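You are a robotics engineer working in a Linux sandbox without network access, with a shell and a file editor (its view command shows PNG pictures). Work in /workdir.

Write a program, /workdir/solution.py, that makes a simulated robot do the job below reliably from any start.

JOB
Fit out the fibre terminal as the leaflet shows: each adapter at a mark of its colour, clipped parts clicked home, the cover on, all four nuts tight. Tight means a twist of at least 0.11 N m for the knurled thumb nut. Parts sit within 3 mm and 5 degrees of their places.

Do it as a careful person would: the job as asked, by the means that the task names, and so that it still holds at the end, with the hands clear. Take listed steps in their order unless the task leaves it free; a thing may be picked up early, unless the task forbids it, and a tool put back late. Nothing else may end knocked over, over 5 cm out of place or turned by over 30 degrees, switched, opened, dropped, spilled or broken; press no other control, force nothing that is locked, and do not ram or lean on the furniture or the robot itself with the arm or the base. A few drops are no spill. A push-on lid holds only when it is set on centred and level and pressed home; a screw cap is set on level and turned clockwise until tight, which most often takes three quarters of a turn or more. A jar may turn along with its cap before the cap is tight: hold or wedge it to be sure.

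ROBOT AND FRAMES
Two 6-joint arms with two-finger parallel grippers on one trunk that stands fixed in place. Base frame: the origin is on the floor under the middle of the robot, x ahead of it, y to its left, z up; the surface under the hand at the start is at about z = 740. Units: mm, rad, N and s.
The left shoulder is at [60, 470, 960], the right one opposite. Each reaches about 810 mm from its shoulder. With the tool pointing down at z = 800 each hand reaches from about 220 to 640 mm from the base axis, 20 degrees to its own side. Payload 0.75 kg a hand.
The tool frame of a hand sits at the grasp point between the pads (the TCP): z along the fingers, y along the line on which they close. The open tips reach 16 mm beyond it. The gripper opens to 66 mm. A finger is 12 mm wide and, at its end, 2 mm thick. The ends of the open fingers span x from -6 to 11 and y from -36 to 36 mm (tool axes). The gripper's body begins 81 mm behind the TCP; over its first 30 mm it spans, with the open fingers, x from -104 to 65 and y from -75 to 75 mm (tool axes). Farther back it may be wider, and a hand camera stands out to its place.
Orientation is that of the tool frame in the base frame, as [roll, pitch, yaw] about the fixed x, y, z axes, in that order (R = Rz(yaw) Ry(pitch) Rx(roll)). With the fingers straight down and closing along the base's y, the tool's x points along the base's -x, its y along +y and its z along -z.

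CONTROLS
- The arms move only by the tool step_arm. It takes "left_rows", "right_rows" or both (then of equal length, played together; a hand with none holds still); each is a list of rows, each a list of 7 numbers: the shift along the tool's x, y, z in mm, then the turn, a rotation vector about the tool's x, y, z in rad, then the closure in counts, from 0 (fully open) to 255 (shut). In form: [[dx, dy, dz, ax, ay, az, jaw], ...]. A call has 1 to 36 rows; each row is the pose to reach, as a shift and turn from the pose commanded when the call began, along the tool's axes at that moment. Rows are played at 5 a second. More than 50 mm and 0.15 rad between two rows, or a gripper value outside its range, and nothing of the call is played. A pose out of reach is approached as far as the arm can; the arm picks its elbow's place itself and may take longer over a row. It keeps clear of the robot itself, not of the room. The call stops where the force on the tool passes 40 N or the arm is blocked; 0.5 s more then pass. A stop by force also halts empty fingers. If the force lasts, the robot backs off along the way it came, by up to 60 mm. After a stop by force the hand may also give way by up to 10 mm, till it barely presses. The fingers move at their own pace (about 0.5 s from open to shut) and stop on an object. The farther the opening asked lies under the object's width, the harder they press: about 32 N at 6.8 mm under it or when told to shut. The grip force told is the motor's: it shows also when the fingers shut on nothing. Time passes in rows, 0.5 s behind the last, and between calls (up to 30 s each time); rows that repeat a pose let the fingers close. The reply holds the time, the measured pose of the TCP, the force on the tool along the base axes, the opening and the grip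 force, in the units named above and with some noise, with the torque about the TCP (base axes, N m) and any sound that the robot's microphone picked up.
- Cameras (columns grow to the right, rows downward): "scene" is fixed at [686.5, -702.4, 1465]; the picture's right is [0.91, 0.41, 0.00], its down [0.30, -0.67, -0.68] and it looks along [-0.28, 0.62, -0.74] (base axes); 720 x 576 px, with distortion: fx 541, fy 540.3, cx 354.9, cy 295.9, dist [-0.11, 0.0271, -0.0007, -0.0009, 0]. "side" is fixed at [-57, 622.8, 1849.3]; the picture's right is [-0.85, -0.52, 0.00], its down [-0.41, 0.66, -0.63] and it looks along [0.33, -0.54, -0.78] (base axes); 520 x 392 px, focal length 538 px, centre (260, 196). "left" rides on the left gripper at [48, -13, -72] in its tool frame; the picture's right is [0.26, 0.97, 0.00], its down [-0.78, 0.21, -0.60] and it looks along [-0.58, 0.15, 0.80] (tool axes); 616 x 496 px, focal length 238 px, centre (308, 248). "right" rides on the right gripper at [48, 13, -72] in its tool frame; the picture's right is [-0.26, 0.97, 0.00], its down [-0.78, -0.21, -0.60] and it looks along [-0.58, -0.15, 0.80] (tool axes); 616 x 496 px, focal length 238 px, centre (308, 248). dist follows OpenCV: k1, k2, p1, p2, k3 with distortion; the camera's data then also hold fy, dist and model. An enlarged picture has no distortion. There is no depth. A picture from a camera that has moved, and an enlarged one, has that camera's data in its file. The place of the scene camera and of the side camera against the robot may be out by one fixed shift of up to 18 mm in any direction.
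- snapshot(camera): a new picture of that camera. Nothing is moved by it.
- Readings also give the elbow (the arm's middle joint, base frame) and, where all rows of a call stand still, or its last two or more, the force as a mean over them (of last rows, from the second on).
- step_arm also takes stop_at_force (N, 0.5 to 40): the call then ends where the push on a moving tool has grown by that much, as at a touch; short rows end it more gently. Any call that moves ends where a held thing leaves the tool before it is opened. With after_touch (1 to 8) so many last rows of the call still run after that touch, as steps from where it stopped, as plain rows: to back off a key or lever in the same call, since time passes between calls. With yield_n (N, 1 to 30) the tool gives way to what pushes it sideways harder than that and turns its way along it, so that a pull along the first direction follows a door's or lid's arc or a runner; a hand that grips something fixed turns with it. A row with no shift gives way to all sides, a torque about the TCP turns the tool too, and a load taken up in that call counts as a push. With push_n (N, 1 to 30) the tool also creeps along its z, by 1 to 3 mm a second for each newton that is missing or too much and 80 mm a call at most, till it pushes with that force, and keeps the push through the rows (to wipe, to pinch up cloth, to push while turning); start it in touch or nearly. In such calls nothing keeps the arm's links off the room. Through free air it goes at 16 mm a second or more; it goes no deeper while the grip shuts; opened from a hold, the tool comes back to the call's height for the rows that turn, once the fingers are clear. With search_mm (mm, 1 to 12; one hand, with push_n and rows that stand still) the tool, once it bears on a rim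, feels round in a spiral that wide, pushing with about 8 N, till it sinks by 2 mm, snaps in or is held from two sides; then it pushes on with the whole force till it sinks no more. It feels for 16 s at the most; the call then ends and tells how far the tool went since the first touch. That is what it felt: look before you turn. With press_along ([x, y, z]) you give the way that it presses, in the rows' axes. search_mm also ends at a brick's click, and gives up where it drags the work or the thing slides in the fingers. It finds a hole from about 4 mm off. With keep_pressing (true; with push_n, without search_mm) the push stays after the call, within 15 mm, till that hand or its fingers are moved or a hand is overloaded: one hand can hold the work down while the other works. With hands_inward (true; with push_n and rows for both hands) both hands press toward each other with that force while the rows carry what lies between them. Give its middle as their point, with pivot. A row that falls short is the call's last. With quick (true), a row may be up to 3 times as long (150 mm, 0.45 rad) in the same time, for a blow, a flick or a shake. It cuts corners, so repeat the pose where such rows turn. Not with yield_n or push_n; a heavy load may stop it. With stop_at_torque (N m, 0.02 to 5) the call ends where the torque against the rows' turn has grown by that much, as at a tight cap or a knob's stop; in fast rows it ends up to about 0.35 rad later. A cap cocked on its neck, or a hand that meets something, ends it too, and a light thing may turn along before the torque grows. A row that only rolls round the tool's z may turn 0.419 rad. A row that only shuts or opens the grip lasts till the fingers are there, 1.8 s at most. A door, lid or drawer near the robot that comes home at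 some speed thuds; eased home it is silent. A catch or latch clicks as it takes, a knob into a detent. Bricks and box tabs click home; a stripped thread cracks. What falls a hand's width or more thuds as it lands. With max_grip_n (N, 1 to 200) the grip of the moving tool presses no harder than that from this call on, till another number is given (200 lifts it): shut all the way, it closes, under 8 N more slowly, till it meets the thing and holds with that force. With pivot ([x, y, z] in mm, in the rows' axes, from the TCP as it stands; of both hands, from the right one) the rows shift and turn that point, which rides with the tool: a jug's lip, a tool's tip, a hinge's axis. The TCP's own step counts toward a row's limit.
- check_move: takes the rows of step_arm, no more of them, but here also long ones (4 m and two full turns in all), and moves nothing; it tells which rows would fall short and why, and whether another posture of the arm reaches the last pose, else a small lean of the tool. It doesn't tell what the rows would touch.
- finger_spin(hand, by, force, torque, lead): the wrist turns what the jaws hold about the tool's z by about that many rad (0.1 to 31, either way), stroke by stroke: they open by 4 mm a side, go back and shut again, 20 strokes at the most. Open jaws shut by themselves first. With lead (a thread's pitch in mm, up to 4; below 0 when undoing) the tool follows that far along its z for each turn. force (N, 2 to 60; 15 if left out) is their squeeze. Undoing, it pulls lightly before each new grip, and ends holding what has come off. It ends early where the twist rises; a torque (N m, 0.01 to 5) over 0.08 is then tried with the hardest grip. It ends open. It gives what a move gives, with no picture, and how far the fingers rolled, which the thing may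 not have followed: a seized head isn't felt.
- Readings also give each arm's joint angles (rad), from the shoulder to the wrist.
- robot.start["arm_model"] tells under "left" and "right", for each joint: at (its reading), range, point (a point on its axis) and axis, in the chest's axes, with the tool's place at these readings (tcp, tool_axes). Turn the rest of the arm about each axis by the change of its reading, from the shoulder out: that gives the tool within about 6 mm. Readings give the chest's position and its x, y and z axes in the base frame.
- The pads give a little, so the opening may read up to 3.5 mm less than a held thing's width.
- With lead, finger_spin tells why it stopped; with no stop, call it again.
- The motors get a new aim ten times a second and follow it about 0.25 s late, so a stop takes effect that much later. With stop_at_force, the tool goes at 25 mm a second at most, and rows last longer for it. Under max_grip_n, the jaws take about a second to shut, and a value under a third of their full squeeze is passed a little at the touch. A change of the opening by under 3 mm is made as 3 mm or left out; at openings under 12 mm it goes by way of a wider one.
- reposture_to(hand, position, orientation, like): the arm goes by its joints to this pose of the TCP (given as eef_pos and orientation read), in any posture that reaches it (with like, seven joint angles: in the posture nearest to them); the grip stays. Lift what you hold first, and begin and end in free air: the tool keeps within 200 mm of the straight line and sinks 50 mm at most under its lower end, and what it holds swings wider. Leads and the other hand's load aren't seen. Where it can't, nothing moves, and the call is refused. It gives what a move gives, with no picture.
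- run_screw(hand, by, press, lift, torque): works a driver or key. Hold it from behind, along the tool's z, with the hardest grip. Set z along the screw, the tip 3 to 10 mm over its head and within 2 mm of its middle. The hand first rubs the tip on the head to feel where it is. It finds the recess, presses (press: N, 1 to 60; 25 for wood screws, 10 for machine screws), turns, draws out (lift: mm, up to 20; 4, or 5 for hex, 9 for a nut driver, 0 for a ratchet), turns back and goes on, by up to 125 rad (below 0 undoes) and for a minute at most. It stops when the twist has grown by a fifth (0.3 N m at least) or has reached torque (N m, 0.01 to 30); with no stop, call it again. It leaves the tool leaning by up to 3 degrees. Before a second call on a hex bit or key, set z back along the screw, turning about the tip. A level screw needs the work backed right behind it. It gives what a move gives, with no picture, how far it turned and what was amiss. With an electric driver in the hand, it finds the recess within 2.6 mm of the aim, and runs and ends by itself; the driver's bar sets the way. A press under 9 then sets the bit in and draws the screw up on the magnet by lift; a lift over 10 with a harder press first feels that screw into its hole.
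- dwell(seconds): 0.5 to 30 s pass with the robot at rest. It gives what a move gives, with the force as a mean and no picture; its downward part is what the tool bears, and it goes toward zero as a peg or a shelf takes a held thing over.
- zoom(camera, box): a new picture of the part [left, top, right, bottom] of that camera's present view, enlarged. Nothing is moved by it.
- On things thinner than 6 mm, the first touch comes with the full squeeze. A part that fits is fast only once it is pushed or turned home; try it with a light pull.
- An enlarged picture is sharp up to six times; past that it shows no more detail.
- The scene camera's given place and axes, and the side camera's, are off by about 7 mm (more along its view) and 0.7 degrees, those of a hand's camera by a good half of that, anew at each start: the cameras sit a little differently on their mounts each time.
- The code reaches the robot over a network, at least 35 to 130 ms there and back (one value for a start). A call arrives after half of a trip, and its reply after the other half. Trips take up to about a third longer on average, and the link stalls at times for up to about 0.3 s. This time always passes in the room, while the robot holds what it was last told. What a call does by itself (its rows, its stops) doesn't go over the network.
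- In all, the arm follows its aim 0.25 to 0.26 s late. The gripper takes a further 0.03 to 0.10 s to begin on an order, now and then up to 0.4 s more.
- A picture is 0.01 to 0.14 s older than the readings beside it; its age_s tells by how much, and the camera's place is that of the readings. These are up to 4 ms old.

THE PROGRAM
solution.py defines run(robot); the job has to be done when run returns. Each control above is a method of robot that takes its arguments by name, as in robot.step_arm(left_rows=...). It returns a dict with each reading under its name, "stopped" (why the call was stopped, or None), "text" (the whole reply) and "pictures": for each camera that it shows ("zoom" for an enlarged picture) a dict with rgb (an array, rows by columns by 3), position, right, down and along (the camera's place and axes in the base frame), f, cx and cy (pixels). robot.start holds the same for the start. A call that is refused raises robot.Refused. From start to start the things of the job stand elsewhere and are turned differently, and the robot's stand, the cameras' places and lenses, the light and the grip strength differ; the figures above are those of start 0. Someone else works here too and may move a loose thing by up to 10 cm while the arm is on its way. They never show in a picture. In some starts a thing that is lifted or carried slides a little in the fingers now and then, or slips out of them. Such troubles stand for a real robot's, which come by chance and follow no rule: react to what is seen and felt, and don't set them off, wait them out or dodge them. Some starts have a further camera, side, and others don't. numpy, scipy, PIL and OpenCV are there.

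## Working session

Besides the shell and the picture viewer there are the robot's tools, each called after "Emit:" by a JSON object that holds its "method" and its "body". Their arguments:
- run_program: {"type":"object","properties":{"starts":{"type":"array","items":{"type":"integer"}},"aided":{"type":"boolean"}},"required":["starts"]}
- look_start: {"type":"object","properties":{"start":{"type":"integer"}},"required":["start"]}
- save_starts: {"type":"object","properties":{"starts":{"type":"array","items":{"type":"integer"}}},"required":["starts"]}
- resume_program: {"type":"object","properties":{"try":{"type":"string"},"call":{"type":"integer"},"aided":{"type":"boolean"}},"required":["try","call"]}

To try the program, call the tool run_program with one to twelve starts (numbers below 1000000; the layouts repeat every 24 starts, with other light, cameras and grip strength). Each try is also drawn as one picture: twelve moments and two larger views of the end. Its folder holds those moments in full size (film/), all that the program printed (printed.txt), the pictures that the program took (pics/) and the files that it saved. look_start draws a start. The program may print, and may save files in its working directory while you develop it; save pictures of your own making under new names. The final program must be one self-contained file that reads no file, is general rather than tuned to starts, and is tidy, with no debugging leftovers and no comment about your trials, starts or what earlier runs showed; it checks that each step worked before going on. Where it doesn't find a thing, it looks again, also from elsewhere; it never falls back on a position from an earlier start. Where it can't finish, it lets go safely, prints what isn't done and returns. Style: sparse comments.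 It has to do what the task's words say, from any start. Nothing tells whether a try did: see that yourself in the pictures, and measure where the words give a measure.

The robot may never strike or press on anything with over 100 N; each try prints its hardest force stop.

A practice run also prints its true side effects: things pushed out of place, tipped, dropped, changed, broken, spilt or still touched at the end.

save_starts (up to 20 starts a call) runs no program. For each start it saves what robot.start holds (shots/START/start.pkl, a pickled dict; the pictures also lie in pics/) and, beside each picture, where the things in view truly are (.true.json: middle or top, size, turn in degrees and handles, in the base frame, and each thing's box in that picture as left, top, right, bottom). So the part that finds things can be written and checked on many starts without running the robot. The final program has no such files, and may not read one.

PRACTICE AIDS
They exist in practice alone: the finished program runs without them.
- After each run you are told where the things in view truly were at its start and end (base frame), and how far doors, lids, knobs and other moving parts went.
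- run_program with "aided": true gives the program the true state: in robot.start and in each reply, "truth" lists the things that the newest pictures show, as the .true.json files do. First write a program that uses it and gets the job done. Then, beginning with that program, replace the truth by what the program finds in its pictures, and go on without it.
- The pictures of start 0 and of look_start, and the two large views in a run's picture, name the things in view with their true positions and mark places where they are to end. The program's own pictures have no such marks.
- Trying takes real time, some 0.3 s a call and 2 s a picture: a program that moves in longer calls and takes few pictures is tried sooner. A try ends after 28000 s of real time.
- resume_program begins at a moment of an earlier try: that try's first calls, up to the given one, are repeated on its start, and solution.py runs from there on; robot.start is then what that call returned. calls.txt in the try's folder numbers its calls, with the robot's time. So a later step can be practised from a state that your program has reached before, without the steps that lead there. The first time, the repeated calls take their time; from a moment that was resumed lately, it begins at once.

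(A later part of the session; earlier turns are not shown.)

```bash
cd /workdir; cat src/a_geom.py src/b_shape.py src/c_models.py
```

```text
"""Fits out the fibre terminal in the leaflet's order, guided by edge models of its parts in the hand cameras."""
from itertools import product

import cv2
import numpy as np
from scipy.spatial.transform import Rotation

cv2.setNumThreads(1)

PI = np.pi
X, Y, Z = np.eye(3)
norm = np.linalg.norm
inv = np.linalg.inv
rad = np.radians
CHANCE = np.random.default_rng(0)


def rot(v):
    return cv2.Rodrigues(np.asarray(v, float))[0]


def rotvec(R):
    return Rotation.from_matrix(R).as_rotvec()


def pose(p=(0, 0, 0), R=None):
    T = np.eye(4)
    T[:3, 3] = p
    if R is not None:
        T[:3, :3] = R
    return T


def flat(x, y, z=0.0, yaw=0.0):
    return pose((x, y, z), rot(Z * yaw))


def turned(axis, angle):
    return pose(R=rot(np.asarray(axis) * angle))


def apply(T, P):
    return np.asarray(P, float) @ T[:3, :3].T + T[:3, 3]


def nudge(T, d):
    """T shifted and turned by the six numbers d, along its own axes."""
    return T @ pose(d[:3], rot(d[3:]))


def gap(A, B):
    """The six numbers that nudge A into B."""
    D = inv(A) @ B
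    return np.r_[D[:3, 3], rotvec(D[:3, :3])]


def shifted(T, d):
    return pose(T[:3, 3] + d, T[:3, :3])


def wrap(a, period=2 * PI):
    return (a + period / 2) % period - period / 2


def heading(v):
    return np.arctan2(v[1], v[0])


def unit(v):
    v = np.asarray(v, float)
    return v / np.maximum(norm(v, axis=-1, keepdims=True), 1e-9)


def angle_between(a, b):
    return float(np.arccos(np.clip(unit(a) @ unit(b), -1, 1)))


# ---------------------------------------------------------------- shapes

WHITE, MAT, BLUE, GREEN, YELLOW, RED, ORANGE, BLACK, SLATE, STEEL, HOLE, GLASS, FINGER, MARK, UNKNOWN = range(15)
ALBEDO = np.array([(205, 200, 185), (125, 125, 125), (55, 90, 165), (55, 130, 65), (215, 180, 45), (165, 50, 45),
                   (215, 110, 50), (42, 42, 44), (68, 68, 70), (140, 140, 140), (16, 16, 16), (125, 135, 138),
                   (25, 25, 25), (60, 110, 115), (150, 150, 145)], np.float32)
HUES = (BLUE, GREEN, YELLOW, RED, ORANGE)
VIVID, VAGUE = np.isin(np.arange(15), HUES), np.isin(np.arange(15), (STEEL, GLASS))


class Shape:
    """Boxes (x0, x1, y0, y1, z0, z1, material) and upright cylinders (x, y, radius, z0, z1, material)."""

    def __init__(self, boxes=(), cyls=()):
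        b = np.array(boxes, float).reshape(-1, 7)
        self.lo, self.hi = np.minimum(b[:, 0:6:2], b[:, 1:6:2]), np.maximum(b[:, 0:6:2], b[:, 1:6:2])
        self.cyl = np.array(cyls, float).reshape(-1, 6)
        self.material = np.r_[b[:, 6], self.cyl[:, 5]].astype(int)
        c = self.cyl
        lo = np.vstack([self.lo, np.c_[c[:, :2] - c[:, 2:3], c[:, 3]]]).min(0)
        hi = np.vstack([self.hi, np.c_[c[:, :2] + c[:, 2:3], c[:, 4]]]).max(0)
        self.centre, self.size = (lo + hi) / 2, hi - lo
        self.corners = np.array([[x, y, z] for x in (lo[0], hi[0]) for y in (lo[1], hi[1]) for z in (lo[2], hi[2])])

    def cast(self, eye, rays):
        """Where rays from the eye first hit: ray parameter, surface normal and material."""
        n = len(rays)
        rows = np.arange(n)
        rays = np.where(np.abs(rays) < 1e-7, 1e-7, rays)
        best, normal, material = np.full(n, np.inf), np.zeros((n, 3)), np.full(n, UNKNOWN)
        if len(self.lo):
            near, far = [], []
            for k in range(3):
                a, b = (self.lo[:, k] - eye[k]) / rays[:, k:k + 1], (self.hi[:, k] - eye[k]) / rays[:, k:k + 1]
                near.append(np.minimum(a, b))
                far.append(np.maximum(a, b))
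            t = np.maximum(np.maximum(near[0], near[1]), near[2])
            t[(t > np.minimum(np.minimum(far[0], far[1]), far[2])) | (t < 0)] = np.inf
            i = t.argmin(1)
            best, material = t[rows, i], self.material[i]
            axis = np.argmax([m[rows, i] for m in near], 0)
            normal[rows, axis] = -np.sign(rays[rows, axis])
        if len(self.cyl):
            c = self.cyl
            o = eye[:2] - c[:, :2]
            a = (rays[:, :2] ** 2).sum(1)[:, None]
            b = rays[:, :2] @ o.T
            disc = b * b - a * ((o * o).sum(1) - c[:, 2] ** 2)
            root = np.sqrt(np.maximum(disc, 0))
            z0, z1 = (c[:, 3] - eye[2]) / rays[:, 2:], (c[:, 4] - eye[2]) / rays[:, 2:]
            side, cap = (-b - root) / a, np.minimum(z0, z1)
            t = np.maximum(side, cap)
            t[(disc < 0) | (t > np.minimum((-b + root) / a, np.maximum(z0, z1))) | (t < 0)] = np.inf
            i = t.argmin(1)
            hit = t[rows, i] < best
            i, r = i[hit], rows[hit]
            best[hit], material[hit] = t[r, i], self.material[len(self.lo) + i]
            radial = np.c_[(o[i] + rays[hit, :2] * best[hit, None]) / c[i, 2:3], np.zeros(len(i))]
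            normal[hit] = np.where((cap[r, i] > side[r, i])[:, None], -np.sign(rays[hit, 2:]) * Z, radial)
        return best, normal, np.where(np.isfinite(best), material, UNKNOWN)

    def outline(self, eye, spacing):
        """Points on the edges that face the eye, their tangents, and the solid that each lies on."""
        points, tangents, owner = [], [], []

        def along(length):
            count = int(round(length / spacing))
            return (np.arange(count) + 0.5) / max(count, 1)

        for i, (lo, hi) in enumerate(zip(self.lo, self.hi)):
            for k in range(3):
                s = along(hi[k] - lo[k]) if hi[k] - lo[k] > 0.9 else ()
                a, b = (k + 1) % 3, (k + 2) % 3
                for pa, seen_a in ((lo[a], eye[a] < lo[a]), (hi[a], eye[a] > hi[a])):
                    for pb, seen_b in ((lo[b], eye[b] < lo[b]), (hi[b], eye[b] > hi[b])):
                        decal = (hi[a] - lo[a] < 0.1 and not seen_a) or (hi[b] - lo[b] < 0.1 and not seen_b)
                        if len(s) and (seen_a or seen_b) and not decal:
                            p = np.empty((len(s), 3))
                            p[:, k], p[:, a], p[:, b] = lo[k] + s * (hi[k] - lo[k]), pa, pb
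                            points.append(p)
                            tangents.append(np.tile(np.eye(3)[k], (len(s), 1)))
                            owner += [i] * len(s)
        for i, (x, y, r, z0, z1, _) in enumerate(self.cyl, len(self.lo)):
            a = along(2 * PI * r) * 2 * PI
            for z in (z0, z1) if z1 - z0 > 0.1 else (z1 if eye[2] > z1 else z0,):
                points.append(np.c_[x + r * np.cos(a), y + r * np.sin(a), np.full(len(a), z)])
                tangents.append(np.c_[-np.sin(a), np.cos(a), np.zeros(len(a))])
                owner += [i] * len(a)
            away = np.hypot(eye[0] - x, eye[1] - y)
            s = along(z1 - z0)
            for side in (-1, 1) if away > 1.5 * r and z1 - z0 > 0.9 else ():
                a = np.arctan2(eye[1] - y, eye[0] - x) + side * np.arccos(r / away)
                points.append(np.c_[np.full(len(s), x + r * np.cos(a)), np.full(len(s), y + r * np.sin(a)),
                                    z0 + s * (z1 - z0)])
                tangents.append(np.tile(Z, (len(s), 1)))
                owner += [i] * len(s)
        return np.vstack(points), np.vstack(tangents), np.array(owner, int)


def cast_all(things, eye, rays):
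    best, normal, material = np.full(len(rays), np.inf), np.zeros((len(rays), 3)), np.full(len(rays), UNKNOWN)
    dirs = unit(rays)
    for shape, T in things:
        to = apply(T, shape.centre) - eye
        near = np.flatnonzero(to @ to - (dirs @ to) ** 2 < shape.size @ shape.size / 4 + 1)
        if len(near):
            t, n, m = shape.cast(apply(inv(T), eye), rays[near] @ T[:3, :3])
            hit = t < best[near]
            i = near[hit]
            best[i], normal[i], material[i] = t[hit], n[hit] @ T[:3, :3].T, m[hit]
    return best, normal, material


# ---------------------------------------------------------------- the terminal's parts, origins in the middle of their feet

SLOTS = [29 * (k - 2.5) for k in range(6)]
NOTCHES, POSTS, PINS = (-72, -42), (-70, -26), (1, 87)
CLAMP_STUDS, COVER_STUDS = (-83, -31), (-111, 111)
MARK_Y = -53.5


def both(rows, axis=0):
    """Boxes together with their mirror images."""
    return rows + [r[:2 * axis] + (-r[2 * axis], -r[2 * axis + 1]) + r[2 * axis + 2:] for r in rows]


def painted(rows, material):
    return [r + (material,) for r in rows]


def shell_shape():
    boxes = both([(97, 100, -68, 68, 0, 22), (100, 111, -7.5, 7.5, 0, 20)])
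    boxes += [(-100, 100, -68, 68, 0, 4), (-100, 100, 65, 68, 0, 7.1), (-100, 100, -68, -59, 0, 11.3),
              (-100, -79.85, 65, 68, 0, 22), (-64.15, -49.85, 65, 68, 0, 22), (-34.15, 100, 65, 68, 0, 22),
              (-91, -23, 31, 45, 0, 12), (14.8, 77.2, -38.2, -36.15, 0, 9.8), (14.8, 77.2, -21.85, -19.8, 0, 9.8),
              (14.8, 16.85, -38.2, -19.8, 0, 9.8), (75.15, 77.2, -38.2, -19.8, 0, 9.8)]
    for a, b in zip([None] + SLOTS, SLOTS + [None]):
        for half, y0, y1, top in ((6.85, -68, -65.85, 22), (6.85, -61.15, -59, 22), (10.75, -65.85, -61.15, 19)):
            boxes.append((-100 if a is None else a + half, 100 if b is None else b - half, y0, y1, 0, top))
    marks = [(x - 6, x + 6, MARK_Y - 4, MARK_Y + 4, 4, 4.05, MARK) for x in SLOTS]
    white = ([(x, 0, 7.5, 0, 35) for x in COVER_STUDS] + [(x, -10, 5, 0, 15.5) for x in POSTS]
             + [(x, -10, 3.35, 18.25, 18.3) for x in POSTS] + [(x, 20, 6, 0, 15.65) for x in PINS]
             + [(x, 20, 2.45, 15.65, 25.65) for x in PINS])
    steel = [(x, 0, 2.5, 35, 47.3) for x in COVER_STUDS] + [(x, 38, 2.5, 12, 25.9) for x in CLAMP_STUDS]
    return Shape(painted(boxes, WHITE) + marks, painted(white, WHITE) + painted(steel, STEEL))


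def adapter_shape(colour):
    ports = both(both([(0.75, 5.45, 12.5, 13.65, 2.45, 7.6, WHITE)]), 1)
    return Shape([(-6.45, 6.45, -13.45, 13.45, 0, 10, colour), (-10.45, 10.45, -1.5, 1.5, 0, 10, colour)] + ports)


def deck_shape():
    frame = both([(2.85, 35.15, 12.15, 14.15, 0, 8.4), (5.7, 32.3, 11.3, 12.2, 0, 3.9)], 1)
    frame += [(x, x + 2, -14.15, 14.15, 0, 8.4) for x in (2.85, 33.15)]
    boxes = [(-49.9, 49.9, -26.9, 26.9, 0, 3.6)] + both([(-49.9, 49.9, 24, 26.9, 0, 10.45)], 1) + both(frame)
    return Shape(painted(boxes, SLATE), [(x, 0, 2.85, 3.6, 3.65, STEEL) for x in (-43, 43)])


def cover_shape():
    handle = [(-32, 32, -8, 8, 18, 31.6), (-30.5, 30.5, -6.5, 6.5, 33.3, 33.35)]
    return Shape(painted(handle + both([(99.1, 120, -9, 9, 12.7, 18)]), WHITE),
                 [(x, 0, 3.1, 18, 18.05, HOLE) for x in COVER_STUDS])


HERE = np.eye(4)
SHELL, DECK, COVER = shell_shape(), deck_shape(), cover_shape()
SPOOL = Shape(cyls=[(0, 0, 19.4, 14.4, 16.8, YELLOW), (0, 0, 15.65, 0, 14.4, YELLOW), (0, 0, 5.2, 16.8, 16.85, HOLE)])
NUT = Shape(cyls=[(0, 0, 9.25, 3.8, 13.7, BLACK), (0, 0, 6.2, 0, 3.8, BLACK), (0, 0, 2.8, 13.7, 13.75, HOLE)])
CLAMP = Shape([(-33.8, 33.8, -6.85, 6.85, 0, 7.6, RED)], [(x, 0, 3.05, 7.6, 7.65, HOLE) for x in (-26, 26)])
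GROMMET = Shape(painted(both([(-10.45, 10.45, 2.5, 5.45, 0, 15)], 1) + [(-7.3, 7.3, -2.5, 2.5, 1.2, 15)], BLACK))
HOLDER = Shape(painted([(-13, 13, -11, 11, 0, 10.6)]
                       + [(-13, 13, y - 0.8, y + 0.8, 10.6, 14.7) for y in np.arange(-3, 4) * 3.4], ORANGE))
SPLITTER = Shape([(-27.3, 27.3, -5.35, 5.35, 0.3, 14.4, STEEL)] + both([(24, 28, -6, 6, 1, 13.6, SLATE)]))
```

```bash
cd /workdir; cat src/d_fit.py src/e_chain.py src/f_arm.py
```

```text
# ---------------------------------------------------------------- edge fitting

class View:
    """A picture with its lens; points are given in the camera's frame."""

    def __init__(self, picture):
        self.rgb = np.ascontiguousarray(picture["rgb"][..., :3])
        self.f = float(picture["f"])
        self.c = np.array([picture["cx"], picture["cy"]], float) - 0.5
        self.size = np.array(self.rgb.shape[1::-1])
        self.log = cv2.GaussianBlur(np.log(self.rgb.astype(np.float32) + 12), (0, 0), 0.8)
        self.blind = np.zeros(self.rgb.shape[:2], bool)
        self.slopes = {}

    def slope(self, blur):
        """The gradients of the picture blurred by about so many pixels."""
        blur = 1.15 ** round(np.log(blur) / np.log(1.15))
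        if blur not in self.slopes:
            soft = cv2.GaussianBlur(self.log, (0, 0), blur)
            self.slopes[blur] = [cv2.Sobel(soft, cv2.CV_32F, *k, scale=blur / 4) * ~self.blind[..., None]
                                 for k in ((1, 0), (0, 1))]
        return self.slopes[blur]

    def project(self, P):
        return P[..., :2] / np.maximum(P[..., 2:], 1.0) * self.f + self.c

    def rays(self, uv):
        uv = np.asarray(uv, float)
        return np.concatenate([(uv - self.c) / self.f, np.ones(uv.shape[:-1] + (1,))], -1)

    def shows(self, uv, margin=2):
        inside = ((uv >= margin) & (uv < self.size - 1 - margin)).all(-1)
        i = np.clip(np.round(uv), 0, self.size - 1).astype(int)
        return inside & ~self.blind[i[..., 1], i[..., 0]]

    def sample(self, uv):
        return cv2.remap(self.log, uv.astype(np.float32), None, cv2.INTER_LINEAR, borderMode=cv2.BORDER_REPLICATE)


class Edges:
    """The edges of some things (shape, pose) that a view should show when their common frame stands at T.

    Other things hide them or lie behind them; floor is the table's pose in that frame."""

    def __init__(self, view, things, T, others=(), floor=None, up=Z, pixels=5.0):
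        self.view = view
        eye, R = inv(T)[:3, 3], T[:3, :3]
        P, D, owner = [], [], []
        for k, (shape, at) in enumerate(things):
            depth = max(apply(T @ at, shape.centre)[2], 90)
            p, d, o = shape.outline(apply(inv(at), eye), max(pixels * depth / view.f, 0.35))
            P.append(apply(at, p))
            D.append(d @ at[:3, :3].T)
            owner.append(o + 1000 * k)
        P, D, owner = np.vstack(P), np.vstack(D), np.concatenate(owner)
        C = apply(T, P)
        uv = view.project(C)
        along = (view.project(apply(T, P + 0.1 * D)) - uv) * C[:, 2:] / view.f / 0.1
        keep = (C[:, 2] > 20) & view.shows(uv) & (norm(along, axis=1) > 0.3)
        every = list(things) + list(others)
        keep[keep] = (1 - cast_all(every, eye, P[keep] - eye)[0]) * C[keep, 2] < 0.4
        P, D, C, uv, owner, along = P[keep], D[keep], C[keep], uv[keep], owner[keep], unit(along[keep])
        normal = np.c_[-along[:, 1], along[:, 0]]
        step = np.maximum(0.3 * view.f / C[:, 2:], 0.9)
        sides = []
        for sign in (-1, 1):
            rays = view.rays(uv + sign * step * normal) @ R
            t, n, m = cast_all(every, eye, rays)
            if floor is not None:
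                on = ~np.isfinite(t)
                t[on] = (floor[:3, 3] - eye) @ floor[:3, 2] / (rays[on] @ floor[:3, 2])
                n[on], m[on] = floor[:3, 2], MAT
            sides.append((np.minimum(t, 1e4), n, m, np.log(ALBEDO[m] * (0.72 + 0.28 * (n @ up))[:, None] + 12)))
        (t0, n0, m0, c0), (t1, n1, m1, c1) = sides
        folded, stepped = (n0 * n1).sum(1) < 0.6, np.abs(t0 - t1) > 2.5 + 3 * step[:, 0] * C[:, 2] / view.f
        keep = ((m0 != m1) | folded | stepped) & (m0 != FINGER) & (m1 != FINGER)
        change = c1 - c0
        change -= 0.85 * change.mean(1, keepdims=True) * ((m0 != m1) & (VIVID[m0] | VIVID[m1]))[:, None]
        self.sure = ((m0 != m1) & ~VAGUE[m0] & ~VAGUE[m1] & (norm(change, axis=1) > 0.45))[keep]
        self.P, self.D, self.owner, self.change = P[keep], D[keep], owner[keep], change[keep]
        self.weight = np.where(self.sure, 1.0, 0.5)

    def geometry(self, T):
        """Pixels, normals in the picture, and how the pixels move along these with a nudge of T."""
        v, R = self.view, T[:3, :3]
        C = apply(T, self.P)
        uv = v.project(C)
        along = unit(v.project(C + 0.1 * self.D @ R.T) - uv)
        n = np.c_[-along[:, 1], along[:, 0]]
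        g = (np.c_[n, -(n * C[:, :2]).sum(1) / C[:, 2]] * v.f / C[:, 2:]) @ R
        return uv, n, np.c_[g, np.cross(self.P, g)], v.f / C[:, 2]

    def strength(self, step):
        """How well steps of colour (points, offsets, 3) agree with the expected ones, 0 to 1."""
        want = np.where(norm(self.change, axis=1, keepdims=True) > 0.05, unit(self.change), 0)
        signed, size = (step * want[:, None]).sum(-1), norm(step, axis=-1)
        g = np.where(self.sure[:, None], np.maximum(signed, 0), 0.7 * size + 0.3 * signed)
        return g / (g + np.where(self.sure, 0.10, 0.06)[:, None])

    def search(self, T, reach):
        """Candidates for each edge point, as offsets along its normal within reach (mm), with their strengths."""
        uv, n, J, scale = self.geometry(T)
        half = int(np.clip(np.ceil(reach * np.median(scale)), 3, 40))
        offsets = np.arange(-half - 2, half + 3)
        line = uv[:, None] + offsets[None, :, None] * n[:, None]
        across = np.c_[n[:, 1], -n[:, 0]][:, None] * 1.3
        colour = (self.view.sample(line) + self.view.sample(line + across) + self.view.sample(line - across)) / 3
        s = self.strength(colour[:, 2:] - colour[:, :-2])
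        mid, before, after = s[:, 1:-1], s[:, :-2], s[:, 2:]
        peak = np.where((mid >= before) & (mid > after) & (mid > 0.2) & self.view.shows(line[:, 2:-2], 1), mid, 0)
        fine = offsets[2:-2] + np.clip(0.5 * (before - after) / np.minimum(before - 2 * mid + after, -1e-6), -0.5, 0.5)
        top = np.argsort(-peak, 1)[:, :4]
        return np.take_along_axis(fine, top, 1), np.take_along_axis(peak, top, 1), J, scale


class Fit:
    def __init__(self, T, support=0.0, count=0, info=None):
        self.T, self.support, self.count = T, support, count
        self.info = np.zeros((6, 6)) if info is None else info


def spread(shift, turn):
    """The information matrix of a pose that is known to so many mm and degrees."""
    return np.diag(1 / np.r_[np.broadcast_to(shift, 3), rad(np.broadcast_to(turn, 3))] ** 2)


def refine(edges, T, prior, info, reaches=(2.0, 0.8)):
    """Pulls the edges onto the pictures' own, against a prior pose with that information."""
    edges = [e for e in edges if len(e.P) > 3]
    if not edges:
        return Fit(T)
    weight = np.concatenate([e.weight for e in edges])
    share = 1 / (1 + len(weight) / 60)
    for reach in reaches:
        offset, power, J, scale = (np.concatenate(part) for part in zip(*(e.search(T, reach) for e in edges)))
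        noise = np.hypot(0.35, 0.1 * scale)
        d, off_prior, rows = np.zeros(6), gap(prior, T), np.arange(len(J))
        for width in np.geomspace(0.6 * reach, 0.2 * reach, 7):
            miss = offset - (J @ d)[:, None]
            belief = power ** 2 * np.exp(-0.5 * (miss / np.maximum(width * scale, 1.5 * noise)[:, None]) ** 2)
            best = belief.argmax(1)
            w = weight * belief[rows, best] / (belief[rows, best] + 0.15) / noise ** 2 * share
            H = J.T @ (J * w[:, None])
            d = d + np.linalg.solve(H + info, J.T @ (w * miss[rows, best]) - info @ (off_prior + d))
        T = nudge(T, d)
    met = (power * np.exp(-0.5 * ((offset - (J @ d)[:, None]) / (2 * noise[:, None])) ** 2)).max(1)
    fit = Fit(T, float(np.minimum(met / 0.5, 1) @ weight / weight.sum()), len(weight), H)
    fit.met, fit.miss, fit.edges = met, miss[rows, best], edges  #DEV
    return fit


def scan(edges, poses, blur):
    """How well the edges agree with their picture, blurred by so many pixels, at each of many poses."""
    view = edges.view
    pick = np.linspace(0, len(edges.P) - 1, min(len(edges.P), 260)).astype(int)
    P, D = edges.P[pick], edges.D[pick]
    sure, weight, change = edges.sure[pick], edges.weight[pick], edges.change[pick]
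    want = np.where(norm(change, axis=1, keepdims=True) > 0.05, unit(change), 0).astype(np.float32)
    gx, gy = view.slope(blur)
    scores = []
    for k in range(0, len(poses), 1500):
        Ts = np.asarray(poses[k:k + 1500], np.float32)
        Rt = Ts[:, :3, :3].transpose(0, 2, 1)
        C = P.astype(np.float32) @ Rt + Ts[:, None, :3, 3]
        uv = view.project(C).astype(np.float32)
        t = D.astype(np.float32) @ Rt
        t = t[..., :2] - C[..., :2] / C[..., 2:] * t[..., 2:]
        t /= norm(t, axis=-1, keepdims=True) + 1e-6
        step = (cv2.remap(gy, uv, None, cv2.INTER_LINEAR) * t[..., :1]
                - cv2.remap(gx, uv, None, cv2.INTER_LINEAR) * t[..., 1:])
        signed = np.einsum("pnk,nk->pn", step, want)
        g = np.where(sure, np.maximum(signed, 0), 0.7 * np.sqrt(np.einsum("pnk,pnk->pn", step, step)) + 0.3 * signed)
        scores.append((g / (g + np.where(sure, 0.15, 0.08))) @ weight / weight.sum())
    return np.concatenate(scores)


def hunt(edges_at, T, middle, stages, count=1200):
    """Random search round T in stages of spreads (mm, degrees, share of the distance) and blur (mm)."""
    rng = np.random.default_rng(0)
    for shift, turn, depth, blur in stages:
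        edges = edges_at(T)
        if len(edges.P) < 8:
            break
        sight = middle - inv(T)[:3, 3]
        for share in (1.0, 0.5):
            R = Rotation.from_rotvec(rng.normal(size=(count, 3)) * rad(turn) * share).as_matrix()
            moves = np.tile(HERE, (count + 1, 1, 1))
            moves[1:, :3, :3] = R
            moves[1:, :3, 3] = middle - R @ middle + share * (rng.normal(size=(count, 3)) * shift
                                                             + rng.normal(size=(count, 1)) * depth * sight)
            T = (T @ moves)[scan(edges, T @ moves, max(blur * edges.view.f / norm(sight), 0.8)).argmax()]
    return T


# ---------------------------------------------------------------- kinematics

JOINTS = [0, 1, 3, 4, 5, 6]
TOOL_AT_ZERO = np.array([[0., 0, 1], [0, 1, 0], [-1, 0, 0]])
DOWN = np.diag([-1., 1, -1])


def about(axis, angle):
    """Rotation matrices about x, y or z (0, 1, 2) for an array of angles."""
    angle = np.asarray(angle, float)
    i, j = (axis + 1) % 3, (axis + 2) % 3
    R = np.zeros(angle.shape + (3, 3))
    R[..., axis, axis] = 1
    R[..., i, i] = R[..., j, j] = np.cos(angle)
    R[..., j, i] = np.sin(angle)
    R[..., i, j] = -R[..., j, i]
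    return R


class Chain:
    """Waist, shoulder, elbow and a spherical wrist, measured from the robot's arm model."""

    def __init__(self, model, height):
        P, at = np.array(model["point"])[JOINTS], np.array(model["at"])[JOINTS]
        axes, tcp = np.array(model["axis"])[JOINTS], np.array(model["tcp"])
        self.sign = np.sign([axes[0, 2], 1, 1, axes[3] @ (P[4] - P[2]), 1, axes[5] @ (tcp - P[4])])
        at = at * self.sign
        self.shoulder = P[1] + Z * height
        upper = P[2] - P[1]
        self.upper, self.fore, self.hand = norm(upper), norm(P[4] - P[2]), norm(tcp - P[4])
        self.crook = np.arctan2(upper @ rot(Z * at[0])[:, 0], upper[2]) - at[1]

    def frames(self, q):
        """The tool's pose, and a point on each joint's axis with that axis."""
        waist = about(2, q[0])
        fore = waist @ about(1, q[1] + q[2] - PI / 2)
        rolled = fore @ about(0, q[3])
        hand = rolled @ about(1, q[4]) @ about(0, q[5])
        elbow = self.shoulder + waist @ about(1, q[1] + self.crook)[:, 2] * self.upper
        wrist = elbow + fore[:, 0] * self.fore
        points = np.array([self.shoulder, self.shoulder, elbow, wrist, wrist, wrist])
        axes = np.array([Z, waist[:, 1], waist[:, 1], fore[:, 0], rolled[:, 1], hand[:, 0]])
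        return pose(wrist + hand[:, 0] * self.hand, hand @ TOOL_AT_ZERO), points, axes

    def fk(self, q):
        return self.frames(q)[0]

    def jacobian(self, q, at=None):
        T, points, axes = self.frames(q)
        return np.vstack([np.cross(axes, (T[:3, 3] if at is None else at) - points).T, axes.T])

    def ik(self, T):
        """Joint angles for one pose or a stack of them, elbow up; beyond reach the elbow is straight."""
        R = T[..., :3, :3]
        d = T[..., :3, 3] - R[..., 2] * self.hand - self.shoulder
        waist, out, up = np.arctan2(d[..., 1], d[..., 0]), np.hypot(d[..., 0], d[..., 1]), d[..., 2]
        a, b = self.upper, self.fore
        bend = np.arccos(np.clip((out ** 2 + up ** 2 - a * a - b * b) / (2 * a * b), -1, 1))
        lean = np.arctan2(out, up) - np.arctan2(b * np.sin(bend), a + b * np.cos(bend))
        M = np.swapaxes(about(2, waist) @ about(1, lean + bend - PI / 2), -1, -2) @ R @ TOOL_AT_ZERO.T
        return np.stack([waist, lean - self.crook, bend + self.crook, np.arctan2(M[..., 1, 0], -M[..., 2, 0]),
                         np.arccos(np.clip(M[..., 0, 0], -1, 1)), np.arctan2(M[..., 0, 1], M[..., 0, 2])], -1)


# ---------------------------------------------------------------- arms

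STIFFNESS = np.array([43, 265, 227, 10, 37, 10.4]) * 1e3  # N mm / rad
TIP, OPEN, PAD_X = 16.3, 66.0, 3.3
TABLE = 740.0


def finger(opening, side, levels, margin=0.0):
    """Corners of a finger's tapering cross-section at some heights along the tool's z."""
    rows = []
    for z in levels:
        back = TIP - z
        xs = (-1.6 - 0.362 * back - margin, 8.3 + 0.2 * back + margin)
        ys = (0.1 + 0.102 * back - margin, 1.4 + 0.435 * back + margin)
        rows += [(x, side * (opening / 2 + y), z + margin) for x in xs for y in ys]
    return np.array(rows)


def hand_hull():
    """Points on the shut fingers, and on the rest of the hand: rail, camera and the bulge opposite it."""
    fingers = []
    for z in (TIP, 14, 11, 7, 2, -4, -11, -19, -28, -38, -50):
        for side in (-1, 1):
            a, b, c, d = finger(0, side, (z,))
            fingers += [p + (q - p) * s for p, q in ((a, c), (b, d)) for s in np.linspace(0, 1, 4)]
    body = [(x, y, -81) for x in (-28, -14, 0, 14, 28) for y in range(-75, 76, 15)]
    lens = ((38, -60), (49, -60), (60, -60), (64, -72), (68, -85), (68, -100))
    bulge = ((-42, -81), (-57, -81), (-72, -81), (-88, -81), (-104, -81), (-104, -100), (-104, -125))
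    body += [(x, y, z) for x, z in lens for y in range(-26, 27, 13)]
    body += [(x, y, z) for x, z in bulge for y in range(-32, 33, 16)]
    body += [(x, y, z) for x in (-35, 0, 35) for y in (-35, 0, 35) for z in (-115, -150, -200)]
    return np.array(fingers), np.array(body, float)


FINGERS, BODY = hand_hull()


class Trouble(Exception):
    """A step did not work out; the caller looks again and tries anew."""


class Arm:
    """One soft arm. Poses are true ones: its motors' angles plus the offsets found by calibration."""

    def __init__(self, robot, name):
        self.robot, self.name = robot, name
        self.chain = Chain(robot.start["arm_model"][name], robot.start["chest position"][2])
        self.offset, self.trim = np.zeros(6), np.zeros(6)
        self.jaw, self.load, self.sightings, self.snaps, self.drags = 0, 0.0, [], 0, [0.13]
        self.take(robot.start)
        picture = robot.start["pictures"][name]
        self.focal, self.frame = picture["f"], np.array(picture["rgb"].shape[1::-1])
        self.told_mount = inv(self.chain.fk(self.motors)) @ camera_pose(picture)
        self.mount = self.told_mount
        self.aim, self.aim_known = self.motors + self.droop(), False

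    def take(self, reply):
        get = lambda key: np.array(reply[self.name + "_" + key])
        tick = rad(0.1)
        q = np.round(get("joint angles")[JOINTS] * self.chain.sign / tick) * tick
        T, weight = self.chain.fk(q), np.repeat([1 / 0.08, 1 / 0.0009], 3)
        R = Rotation.from_euler("xyz", get("orientation")).as_matrix()
        miss = np.r_[get("eef_pos") - T[:3, 3], rotvec(R @ T[:3, :3].T)] * weight
        J = self.chain.jacobian(q) * weight[:, None]
        self.motors = q + np.linalg.solve(J.T @ J + np.eye(6) / 0.0005 ** 2, J.T @ miss)
        self.force, self.torque = get("contact_force"), get("torque")
        self.opening, self.text = float(get("opening")), reply["text"]
        self.stop = str(reply.get("stopped") or "")
        self.snaps += "snap" in self.text

    @property
    def q(self):
        return self.motors + self.offset

    @property
    def tool(self):
        return self.chain.fk(self.q)

    @property
    def twist(self):
        """The torque with which the wrist turns the tool clockwise."""
        return -self.torque @ self.chain.fk(self.motors)[:3, 2]

    def droop(self, q=None):
        """How far the commands have to lead the joints to bear the arm's weight."""
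        T, points, axes = self.chain.frames(self.q if q is None else q)
        weights = ((2, (points[1] + points[2]) / 2, 17.0), (3, (points[2] + points[3]) / 2, 3.0),
                   (6, apply(T, (-5, 0, -130)), 5.2), (6, T[:3, 3], self.load))
        torque = np.zeros(6)
        for joints, at, newtons in weights:
            torque[:joints] += (axes * np.cross(at - points, Z * newtons)).sum(1)[:joints]
        return torque / STIFFNESS

    def friction(self, q=None):
        return np.array([5.3, 3 + 520 * abs(self.droop(q)[1]), 6, 2.5, 2.5, 5]) * 1e-3

    def command(self, q, way=0.0):
        """What to tell the motors so that the joints, moving that way, stop at q."""
        return q - self.offset + self.droop(q) + self.trim + self.friction(q) * way

    def play(self, aims, jaw=None, **options):
        """Sends the motors through these joint angles; returns whether all rows were played."""
        if jaw is not None:
            self.jaw = int(np.clip(round(255 * (1 - jaw / OPEN)), 0, 255))
        if not self.aim_known:
            self.anchor()
        steps = [self.aim]
        for aim in aims:
            last, count = steps[-1], 0
            while True:
                count += 1
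                between = [last + (aim - last) * k / count for k in range(count + 1)]
                poses = [self.chain.fk(q) for q in between]
                gaps = np.array([gap(a, b) for a, b in zip(poses, poses[1:])])
                rolling = not (aim - last)[:5].any()
                if norm(gaps[:, :3], axis=1).max() < 48 and norm(gaps[:, 3:], axis=1).max() < (0.4 if rolling else 0.145):
                    break
            steps += between[1:]
        steps = steps[1:]
        while steps:
            origin, count = self.chain.fk(self.aim), 0
            while count < min(len(steps), 36) and np.abs(steps[count] - self.aim)[[0, 3, 4, 5]].sum() < 2.9:
                count += 1
            rows = [gap(origin, self.chain.fk(q)).tolist() + [self.jaw] for q in steps[:count]]
            reply = self.robot.step_arm(**{self.name + "_rows": rows}, **options)
            self.take(reply)
            if reply["stopped"] or "short" in self.text or "would meet" in self.text:
                self.aim, self.aim_known = self.command(self.q), False
                return False
            self.aim, steps = steps[count - 1], steps[count:]
        return True

    def anchor(self):
        """Makes the commanded pose a known one again, in free air."""
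        aim = self.command(self.q)
        T = self.chain.fk(aim)
        self.take(self.robot.reposture_to(
            hand=self.name, position=T[:3, 3].tolist(),
            orientation=Rotation.from_matrix(T[:3, :3]).as_euler("xyz").tolist(),
            like=np.insert(aim * self.chain.sign, 2, 0).tolist()))
        self.aim, self.aim_known = aim, True

    def glide(self, path, jaw=None, rest=True, **options):
        """Follows joint angles, with each joint's friction taken up ahead of the motion and let go at its end."""
        path = [self.q] + list(path)
        ways = [np.clip((b - a) / 0.002, -1, 1) for a, b in zip(path, path[1:])]
        aims = [self.command(path[0], 0.7 * ways[0])] + [self.command(q, way) for q, way in zip(path[1:], ways)]
        return self.play(aims + ([aims[-1], self.command(path[-1])] if rest else []), jaw, **options)

    def stay(self, rows=1, jaw=None):
        return self.play([self.aim] * rows, jaw)

    def lead(self, force, q=None):
        """The lead of the commands with which the fingertips push with that force."""
        q = self.q if q is None else q
        return self.chain.jacobian(q, apply(self.chain.fk(q), Z * TIP))[:3].T @ force / STIFFNESS

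    def line(self, T, step=30.0):
        start = self.tool
        d = gap(start, T)
        count = int(max(norm(d[:3]) / step, norm(d[3:]) / 0.13)) + 1
        return [self.chain.ik(nudge(start, d * k / count)) for k in range(1, count + 1)]

    def slide(self, T, step=30.0, jaw=None, **options):
        return self.glide(self.line(T, step), jaw, **options)

    def settle_over(self, T, points, tolerance, tries):
        """Comes down on T until these points of the tool land over their places; returns the aim that does it."""
        aim = T
        for attempt in range(tries):
            if not self.glide([self.chain.ik(shifted(aim, Z * h)) for h in (7, 7, 3.5, 0)]):
                raise Trouble("the arm was stopped on its way down")
            miss = apply(self.tool, points) - apply(T, points)
            SAY("   dry", gap(T, self.tool) * [1, 1, 1, 57, 57, 57])
            if norm(miss[:, :2], axis=1).max() < tolerance:
                break
            aim = nudge(aim, (0.9 if attempt == 0 else 0.6) * gap(self.tool, T) * [1, 1, 1, 0, 0, 1])
        return aim


def camera_pose(picture):
    u, _, v = np.linalg.svd(np.c_[picture["right"], picture["down"], picture["along"]])
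    return pose(picture["position"], u @ v)


def within_reach(q):
    """Whether joint angles (one set or a stack) keep clear of the limits and of the arm's singular postures."""
    return ((np.abs(q[..., 0]) < 2.0) & (q[..., 1] > -1.3) & (q[..., 1] < 1.19) & (q[..., 2] > 0.62) & (q[..., 2] < 2.75)
            & (np.abs(q[..., 3]) < 1.5) & (q[..., 4] > 0.35) & (q[..., 4] < 2.08) & (np.abs(q[..., 5]) < 2.92))
```

```bash
cd /workdir; cat src/g_eye.py src/h_bench.py
```

```text
# ---------------------------------------------------------------- hand cameras

class Sight(View):
    """A hand camera's picture, with the fingers masked."""

    def __init__(self, arm, picture):
        super().__init__(picture)
        self.motors = arm.chain.ik(camera_pose(picture) @ inv(arm.told_mount))
        self.opening = arm.opening
        self.place(arm)

    def place(self, arm):
        self.tool = arm.chain.fk(self.motors + arm.offset)
        self.camera = self.tool @ arm.mount
        self.eye = self.camera[:3, 3]
        blind = np.zeros(self.rgb.shape[:2], np.uint8)
        for side in (-1, 1):
            for levels in ((TIP, -45), (-45, -55, -65, -75, -85)):
                C = apply(inv(arm.mount), finger(self.opening, side, levels, 0.5))
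                cv2.fillConvexPoly(blind, cv2.convexHull(self.project(C[C[:, 2] > 5]).astype(np.int32)), 1)
        self.blind, self.slopes = cv2.dilate(blind, np.ones((3, 3))) > 0, {}

    def pixels(self, P):
        return self.project(apply(inv(self.camera), P))

    def ground(self, uv, z):
        rays = self.rays(uv) @ self.camera[:3, :3].T
        return self.eye + rays * (z - self.eye[2]) / np.minimum(rays[..., 2:], -1e-3)


def snapshot(arm):
    return Sight(arm, arm.robot.snapshot(camera=arm.name)["pictures"][arm.name])


def close_up(arm, point, radius):
    """An enlarged picture of a ball round a point, or None where that is out of view."""
    C, size = apply(inv(arm.tool @ arm.mount), point), arm.frame
    middle = C[:2] / max(C[2], 1) * arm.focal + size / 2
    if (middle < 0).any() or (middle > size).any():
        return None
    half = np.clip(radius * arm.focal * norm(C) / C[2] ** 2 / size[1], 1 / 12, 0.5) * size
    middle = np.clip(middle, half, size - half)
    box = np.r_[np.ceil(middle - half), np.floor(middle + half)].astype(int).tolist()
    return Sight(arm, arm.robot.zoom(camera=arm.name, box=box)["pictures"]["zoom"])


def viewpoint(arm, point, distance, R, ahead=0.1):
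    """The tool pose with orientation R whose camera sees the point clear of the fingers."""
    return pose(point - R @ (arm.mount[:3, 3] + distance * unit([-ahead, -0.003 * arm.mount[1, 3], 1])), R)


def leaning(yaw, tilt=0.0, towards=0.0):
    """Tool orientation: turned by yaw from the start's, the fingers then swung out of the vertical towards a heading."""
    return rot(np.array([np.sin(towards), -np.cos(towards), 0]) * tilt) @ rot(Z * yaw) @ DOWN


def shell_candidates(view, table):
    """Poses suggested by pale patches of the shell's size."""
    light = cv2.GaussianBlur(view.rgb.astype(np.float32), (0, 0), 1.2)[..., :2].mean(2)
    grid = np.stack(np.meshgrid(*map(np.arange, view.size)), -1)
    P = view.ground(grid, table + 14)
    bench = (np.abs(P[..., 0] - 430) < 260) & (np.abs(P[..., 1]) < 480) & ~view.blind
    found = []
    for ratio in (1.3, 1.18, 1.45) if bench.sum() > 2000 else ():
        pale = (light > ratio * np.median(light[bench])) & bench
        pale = cv2.morphologyEx(pale.astype(np.uint8), cv2.MORPH_CLOSE, np.ones((5, 5)))
        count, labels = cv2.connectedComponents(cv2.morphologyEx(pale, cv2.MORPH_OPEN, np.ones((9, 9))))
        for k in range(1, count):
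            middle, (a, b), turn = cv2.minAreaRect(P[labels == k, :2].astype(np.float32))
            if 160 < max(a, b) < 275 and 100 < min(a, b) < 185:
                W = flat(*middle, table, rad(turn) + (b > a) * PI / 2)
                if all(norm(W[:3, 3] - V[:3, 3]) > 8 for V in found):
                    found += [W, W @ turned(Z, PI)]
    return found


def fit_shell(view, W, things=((SHELL, HERE),), widths=(2.5, 6, 12)):
    """The best fit of the shell round a guess, searching ever wider until one is convincing."""
    edges = lambda T: Edges(view, things, T, floor=HERE)
    start = inv(view.camera) @ W
    best = Fit(start)
    for width in widths:
        T = hunt(edges, start, SHELL.centre, ((width, 2, 0.025, 2.2),), int(500 * width))
        T = hunt(edges, T, SHELL.centre, ((2, 1.5, 0.02, 1.8), (1.2, 1, 0.01, 1.2)))
        best = max(best, refine([edges(T)], T, T, spread(20, 5), (3, 1.5, 0.8)), key=lambda fit: fit.support)
        if best.support > 0.77:
            break
    return best


class FingerEdges(Edges):
    """The outlines of the fingers' ends, for a tool at T in the camera's frame."""

    def __init__(self, view, T):
        self.view, P, D = view, [], []
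        for side in (-1, 1):
            corners = finger(view.opening, side, (TIP, -15))
            ring = cv2.convexHull(view.project(apply(T, corners)).astype(np.float32), returnPoints=False)[:, 0]
            for i, j in zip(ring, np.roll(ring, -1)):
                if min(i, j) < 4 and i ^ j in (1, 2, 4):
                    s = np.linspace(0.1, 0.9, int(norm(corners[j] - corners[i]) / 1.2) + 1)
                    P.append(corners[i] + s[:, None] * (corners[j] - corners[i]))
                    D.append(np.tile(unit(corners[j] - corners[i]), (len(s), 1)))
        self.P, self.D = np.vstack(P), np.vstack(D)
        self.change, self.weight = -np.ones_like(self.P), np.ones(len(self.P))
        self.sure = self.weight > 0


def fit_fingers(arm, sight):
    """Where the tool lies in its camera's frame."""
    view = View(dict(rgb=sight.rgb, f=sight.f, cx=sight.c[0] + 0.5, cy=sight.c[1] + 0.5))
    view.opening, told = sight.opening, inv(arm.told_mount)
    stages = ((4, 0, 0.05, 2.5), (1.5, 0, 0.02, 1.0), (0.5, 0, 0.01, 0.4))
    T = hunt(lambda T: FingerEdges(view, T), told, Z * TIP, stages)
    return refine([FingerEdges(view, T)], T, told, spread(8, 0.4), (1.5, 0.8, 0.5))


def adjoint(T):
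    """Maps a nudge of a frame to the same motion as a nudge of the frame at T in it."""
    R, p = T[:3, :3], T[:3, 3]
    return np.block([[R.T, R.T @ np.cross(p, np.eye(3))], [np.zeros((3, 3)), R.T]])


def calibrate(arms, W):
    """Joint offsets and camera mounts that best explain the arms' sightings of the shell; returns its pose."""
    play = np.diag(np.r_[0.15, 0.15, 0.15, rad([0.12, 0.12, 0.08])] ** 2)
    root = lambda covariance: np.linalg.cholesky(inv(covariance)).T
    rows = []
    for k, arm in enumerate(arms):
        for motors, T, info in arm.sightings:
            A = np.eye(6) if motors is None else adjoint(arm.mount @ T)
            rows.append((k, motors, T, root(inv(info + spread(20, 5)) + A @ play @ A.T)))
    sigma = np.r_[100, 100, 2, 1, np.tile(np.r_[rad([1, 0.5, 0.5, 3, 1, 3]), 4, 4, 6, rad([0.4, 0.4, 0.4])], len(arms))]
    W = flat(W[0, 3], W[1, 3], TABLE, heading(W[:, 0]))

    def misses(x):
        shell, own = W @ flat(*x[:4]), x[4:].reshape(-1, 2, 6)
        to_camera = [inv(nudge(arm.told_mount, d[1])) for arm, d in zip(arms, own)]
        return np.array([L @ gap(T, to_camera[k] if motors is None else
                                 to_camera[k] @ inv(arms[k].chain.fk(motors + own[k, 0])) @ shell)
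                         for k, motors, T, L in rows])

    x = np.r_[np.zeros(4), np.ravel([(arm.offset, gap(arm.told_mount, arm.mount)) for arm in arms])]
    for scale in (40, 20, 8, 4, 4):
        miss = misses(x)
        trust = 1 / np.sqrt(1 + (norm(miss, axis=1, keepdims=True) / scale) ** 2)
        J = np.array([((misses(x + d) - miss) * trust).ravel() for d in np.diag(sigma) * 1e-4]).T / 1e-4
        x = x - sigma * np.linalg.solve(J.T @ J + np.eye(len(x)), J.T @ (miss * trust).ravel() + x / sigma)
    for arm, (offset, mount) in zip(arms, x[4:].reshape(-1, 2, 6)):
        arm.offset, arm.mount = offset, nudge(arm.told_mount, mount)
    return W @ flat(*x[:4]), norm(misses(x), axis=1)


# ---------------------------------------------------------------- the bench

ON_SIDE = [rot(X * PI / 2), rot(-X * PI / 2)]


class Kind:
    """A sort of part: its look, the point where it is pinched, and the axis across which it is held for fitting."""

    def __init__(self, name, shape, count, pinch, across, clicks=True, alike=False, bulk=None, weight=0.0, spans=None, ends=0):
        self.name, self.shape, self.count, self.clicks, self.weight = name, shape, count, clicks, weight
        self.pinch, self.across, self.round = np.array(pinch, float), across, across is None
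        self.alike = alike  # looks much the same upside down
        self.guided = np.array([(-ends, 0, 0), (ends, 0, 0)], float)
        self.bulk = bulk or shape
        self.spans = np.array(spans or shape.size, float)
        self.radius = norm(self.bulk.size) / 2
        lo, hi = self.bulk.centre - self.bulk.size / 2, self.bulk.centre + self.bulk.size / 2
        grid = np.stack(np.meshgrid(*(np.linspace(a, b, int((b - a) / 14) + 2) for a, b in zip(lo, hi))), -1).reshape(-1, 3)
        if not len(self.bulk.lo):
            grid[:, :2] *= np.minimum(hi[0] / np.maximum(norm(grid[:, :2], axis=1, keepdims=True), 1e-6), 1)
        self.hull = grid

    def resting(self, R, x, y):
        """The pose on the table with that orientation and the middle over x, y."""
        middle = R @ self.bulk.centre
        return pose((x - middle[0], y - middle[1], TABLE - (self.hull @ R[2]).min()), R)


COVER_BULK = Shape([(-100, 100, -68, 68, 0, 18, GLASS), (-32, 32, -8, 8, 0, 33.4, WHITE), (-120, 120, -9, 9, 0, 18, WHITE)])
shell_kind = Kind("shell", SHELL, 1, (PINS[0], 20, 10), None, weight=1.5, spans=(12, 12, 99))
spool = Kind("spool", SPOOL, 2, (0, 0, 14.5), None)
splitter = Kind("splitter", SPLITTER, 1, (0, 0, 10.5), 1, alike=True, ends=28)
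blue_adapter, green_adapter = (Kind(name + " adapter", adapter_shape(colour), 3, (0, 0, 5.3), 1, alike=True)
                               for name, colour in (("blue", BLUE), ("green", GREEN)))
grommet = Kind("grommet", GROMMET, 2, (0, 0, 8), 1, alike=True)
clamp = Kind("clamp", CLAMP, 1, (0, 0, 5), 1, clicks=False, alike=True, ends=26)
nut = Kind("nut", NUT, 4, (0, 0, 11), None, clicks=False)
deck = Kind("deck", DECK, 1, (0, 0, 5.5), 1, clicks=False, ends=43)
holder = Kind("holder", HOLDER, 2, (0, 0, 12), 1)
cover = Kind("cover", COVER, 1, (0, 0, 25), 1, clicks=False, bulk=COVER_BULK, weight=1.0, spans=(99, 16, 99), ends=111)
LOOSE = (spool, splitter, blue_adapter, green_adapter, grommet, clamp, nut, deck, holder, cover)


class Part:
    def __init__(self, kind, T):
        self.kind, self.T, self.lost = kind, T, False

    @property
    def middle(self):
        return apply(self.T, self.kind.bulk.centre)


class Site:
    """A part's place in the shell; entry is how far above it the part first meets what guides it."""

    def __init__(self, kind, at, entry):
        self.kind, self.at, self.entry = kind, pose(at), entry
        self.filled, self.tight, self.done, self.turn = False, False, False, 0.0


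def leaflet_steps(colours):
    deck_top = 15.65 + 3.6
    return ([Site(spool, (x, -10, 4), 14.3) for x in POSTS] + [Site(splitter, (46, -29, 4), 5.8)]
            + [Site(kind, (x, -63.5, 11.3), 10.7) for kind, x in zip(colours, SLOTS)]
            + [Site(grommet, (x, 66.5, 7.1), 14.9) for x in NOTCHES] + [Site(clamp, (-57, 38, 12), 14)]
            + [Site(nut, (x, 38, 20), 6.0) for x in CLAMP_STUDS] + [Site(deck, (44, 20, 15.65), 10)]
            + [Site(holder, (44 + x, 20, deck_top), 4.8) for x in (-19, 19)] + [Site(cover, (0, 0, 22), 12.6)]
            + [Site(nut, (x, 0, 40), 7.3) for x in COVER_STUDS])


MAP_CORNER, MAP_SIZE = np.array([0.0, -800.0]), (1600, 900)
PLATFORM_X, PLATFORM_TOP = 172, 836


def cells(P):
    """Columns and rows of points in the 1 mm maps."""
    i = np.clip(np.round(P[..., :2] - MAP_CORNER), 0, np.array(MAP_SIZE[::-1]) - 1).astype(np.int32)
    return i[..., ::-1]


def look_up(chart, P):
    i = cells(P)
    return chart[i[..., 1], i[..., 0]]


def disc(radius):
    return cv2.getStructuringElement(cv2.MORPH_ELLIPSE, (2 * radius + 1,) * 2)


def solids(shape):
    """The corner points of each of a shape's solids."""
    boxes = [np.array([[x, y, z] for x in (a[0], b[0]) for y in (a[1], b[1]) for z in (a[2], b[2])])
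             for a, b in zip(shape.lo, shape.hi)]
    ring = np.arange(12) * PI / 6
    return boxes + [np.array([[x + r * np.cos(a), y + r * np.sin(a), z] for a in ring for z in (z0, z1)])
                    for x, y, r, z0, z1, _ in shape.cyl]


class Relief:
    """Heights of all that the hands must keep clear of, and the room left for setting things down.

    whim shuffles the choice among good grips, so that one that has failed is not tried for ever."""

    def __init__(self, ground, usable, parts, whim=0.0):
        heights, self.whim = ground.copy(), whim
        blocks = [apply(part.T, P) for part in parts for P in solids(part.kind.bulk)]
        for P in sorted(blocks, key=lambda P: P[:, 2].max()):
            cv2.fillConvexPoly(heights, cv2.convexHull(cells(P).copy()), float(P[:, 2].max()))
        heights = np.maximum(heights, ground)
        self.fine = cv2.dilate(heights, disc(1))
        self.coarse = cv2.dilate(heights, disc(8)) + 3
        self.room = cv2.distanceTransform((heights < TABLE + 1).astype(np.uint8), cv2.DIST_L2, 3) * usable

    def clearance(self, tools, opening, held=None):
        """The least height of the hand, and of points that it holds, over the relief, for a stack of tool poses."""
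        R, p = np.swapaxes(tools[:, :3, :3], 1, 2), tools[:, None, :3, 3]
        apart = np.sign(FINGERS[:, 1:2]) * tools[:, None, :3, 1] * np.reshape(opening, (-1, 1, 1)) / 2
        body = BODY if held is None else np.vstack([BODY, held])
        return np.minimum(*((P[..., 2] - look_up(chart, P)).min(1)
                            for P, chart in ((FINGERS @ R + p + apart, self.fine), (body @ R + p, self.coarse))))
```

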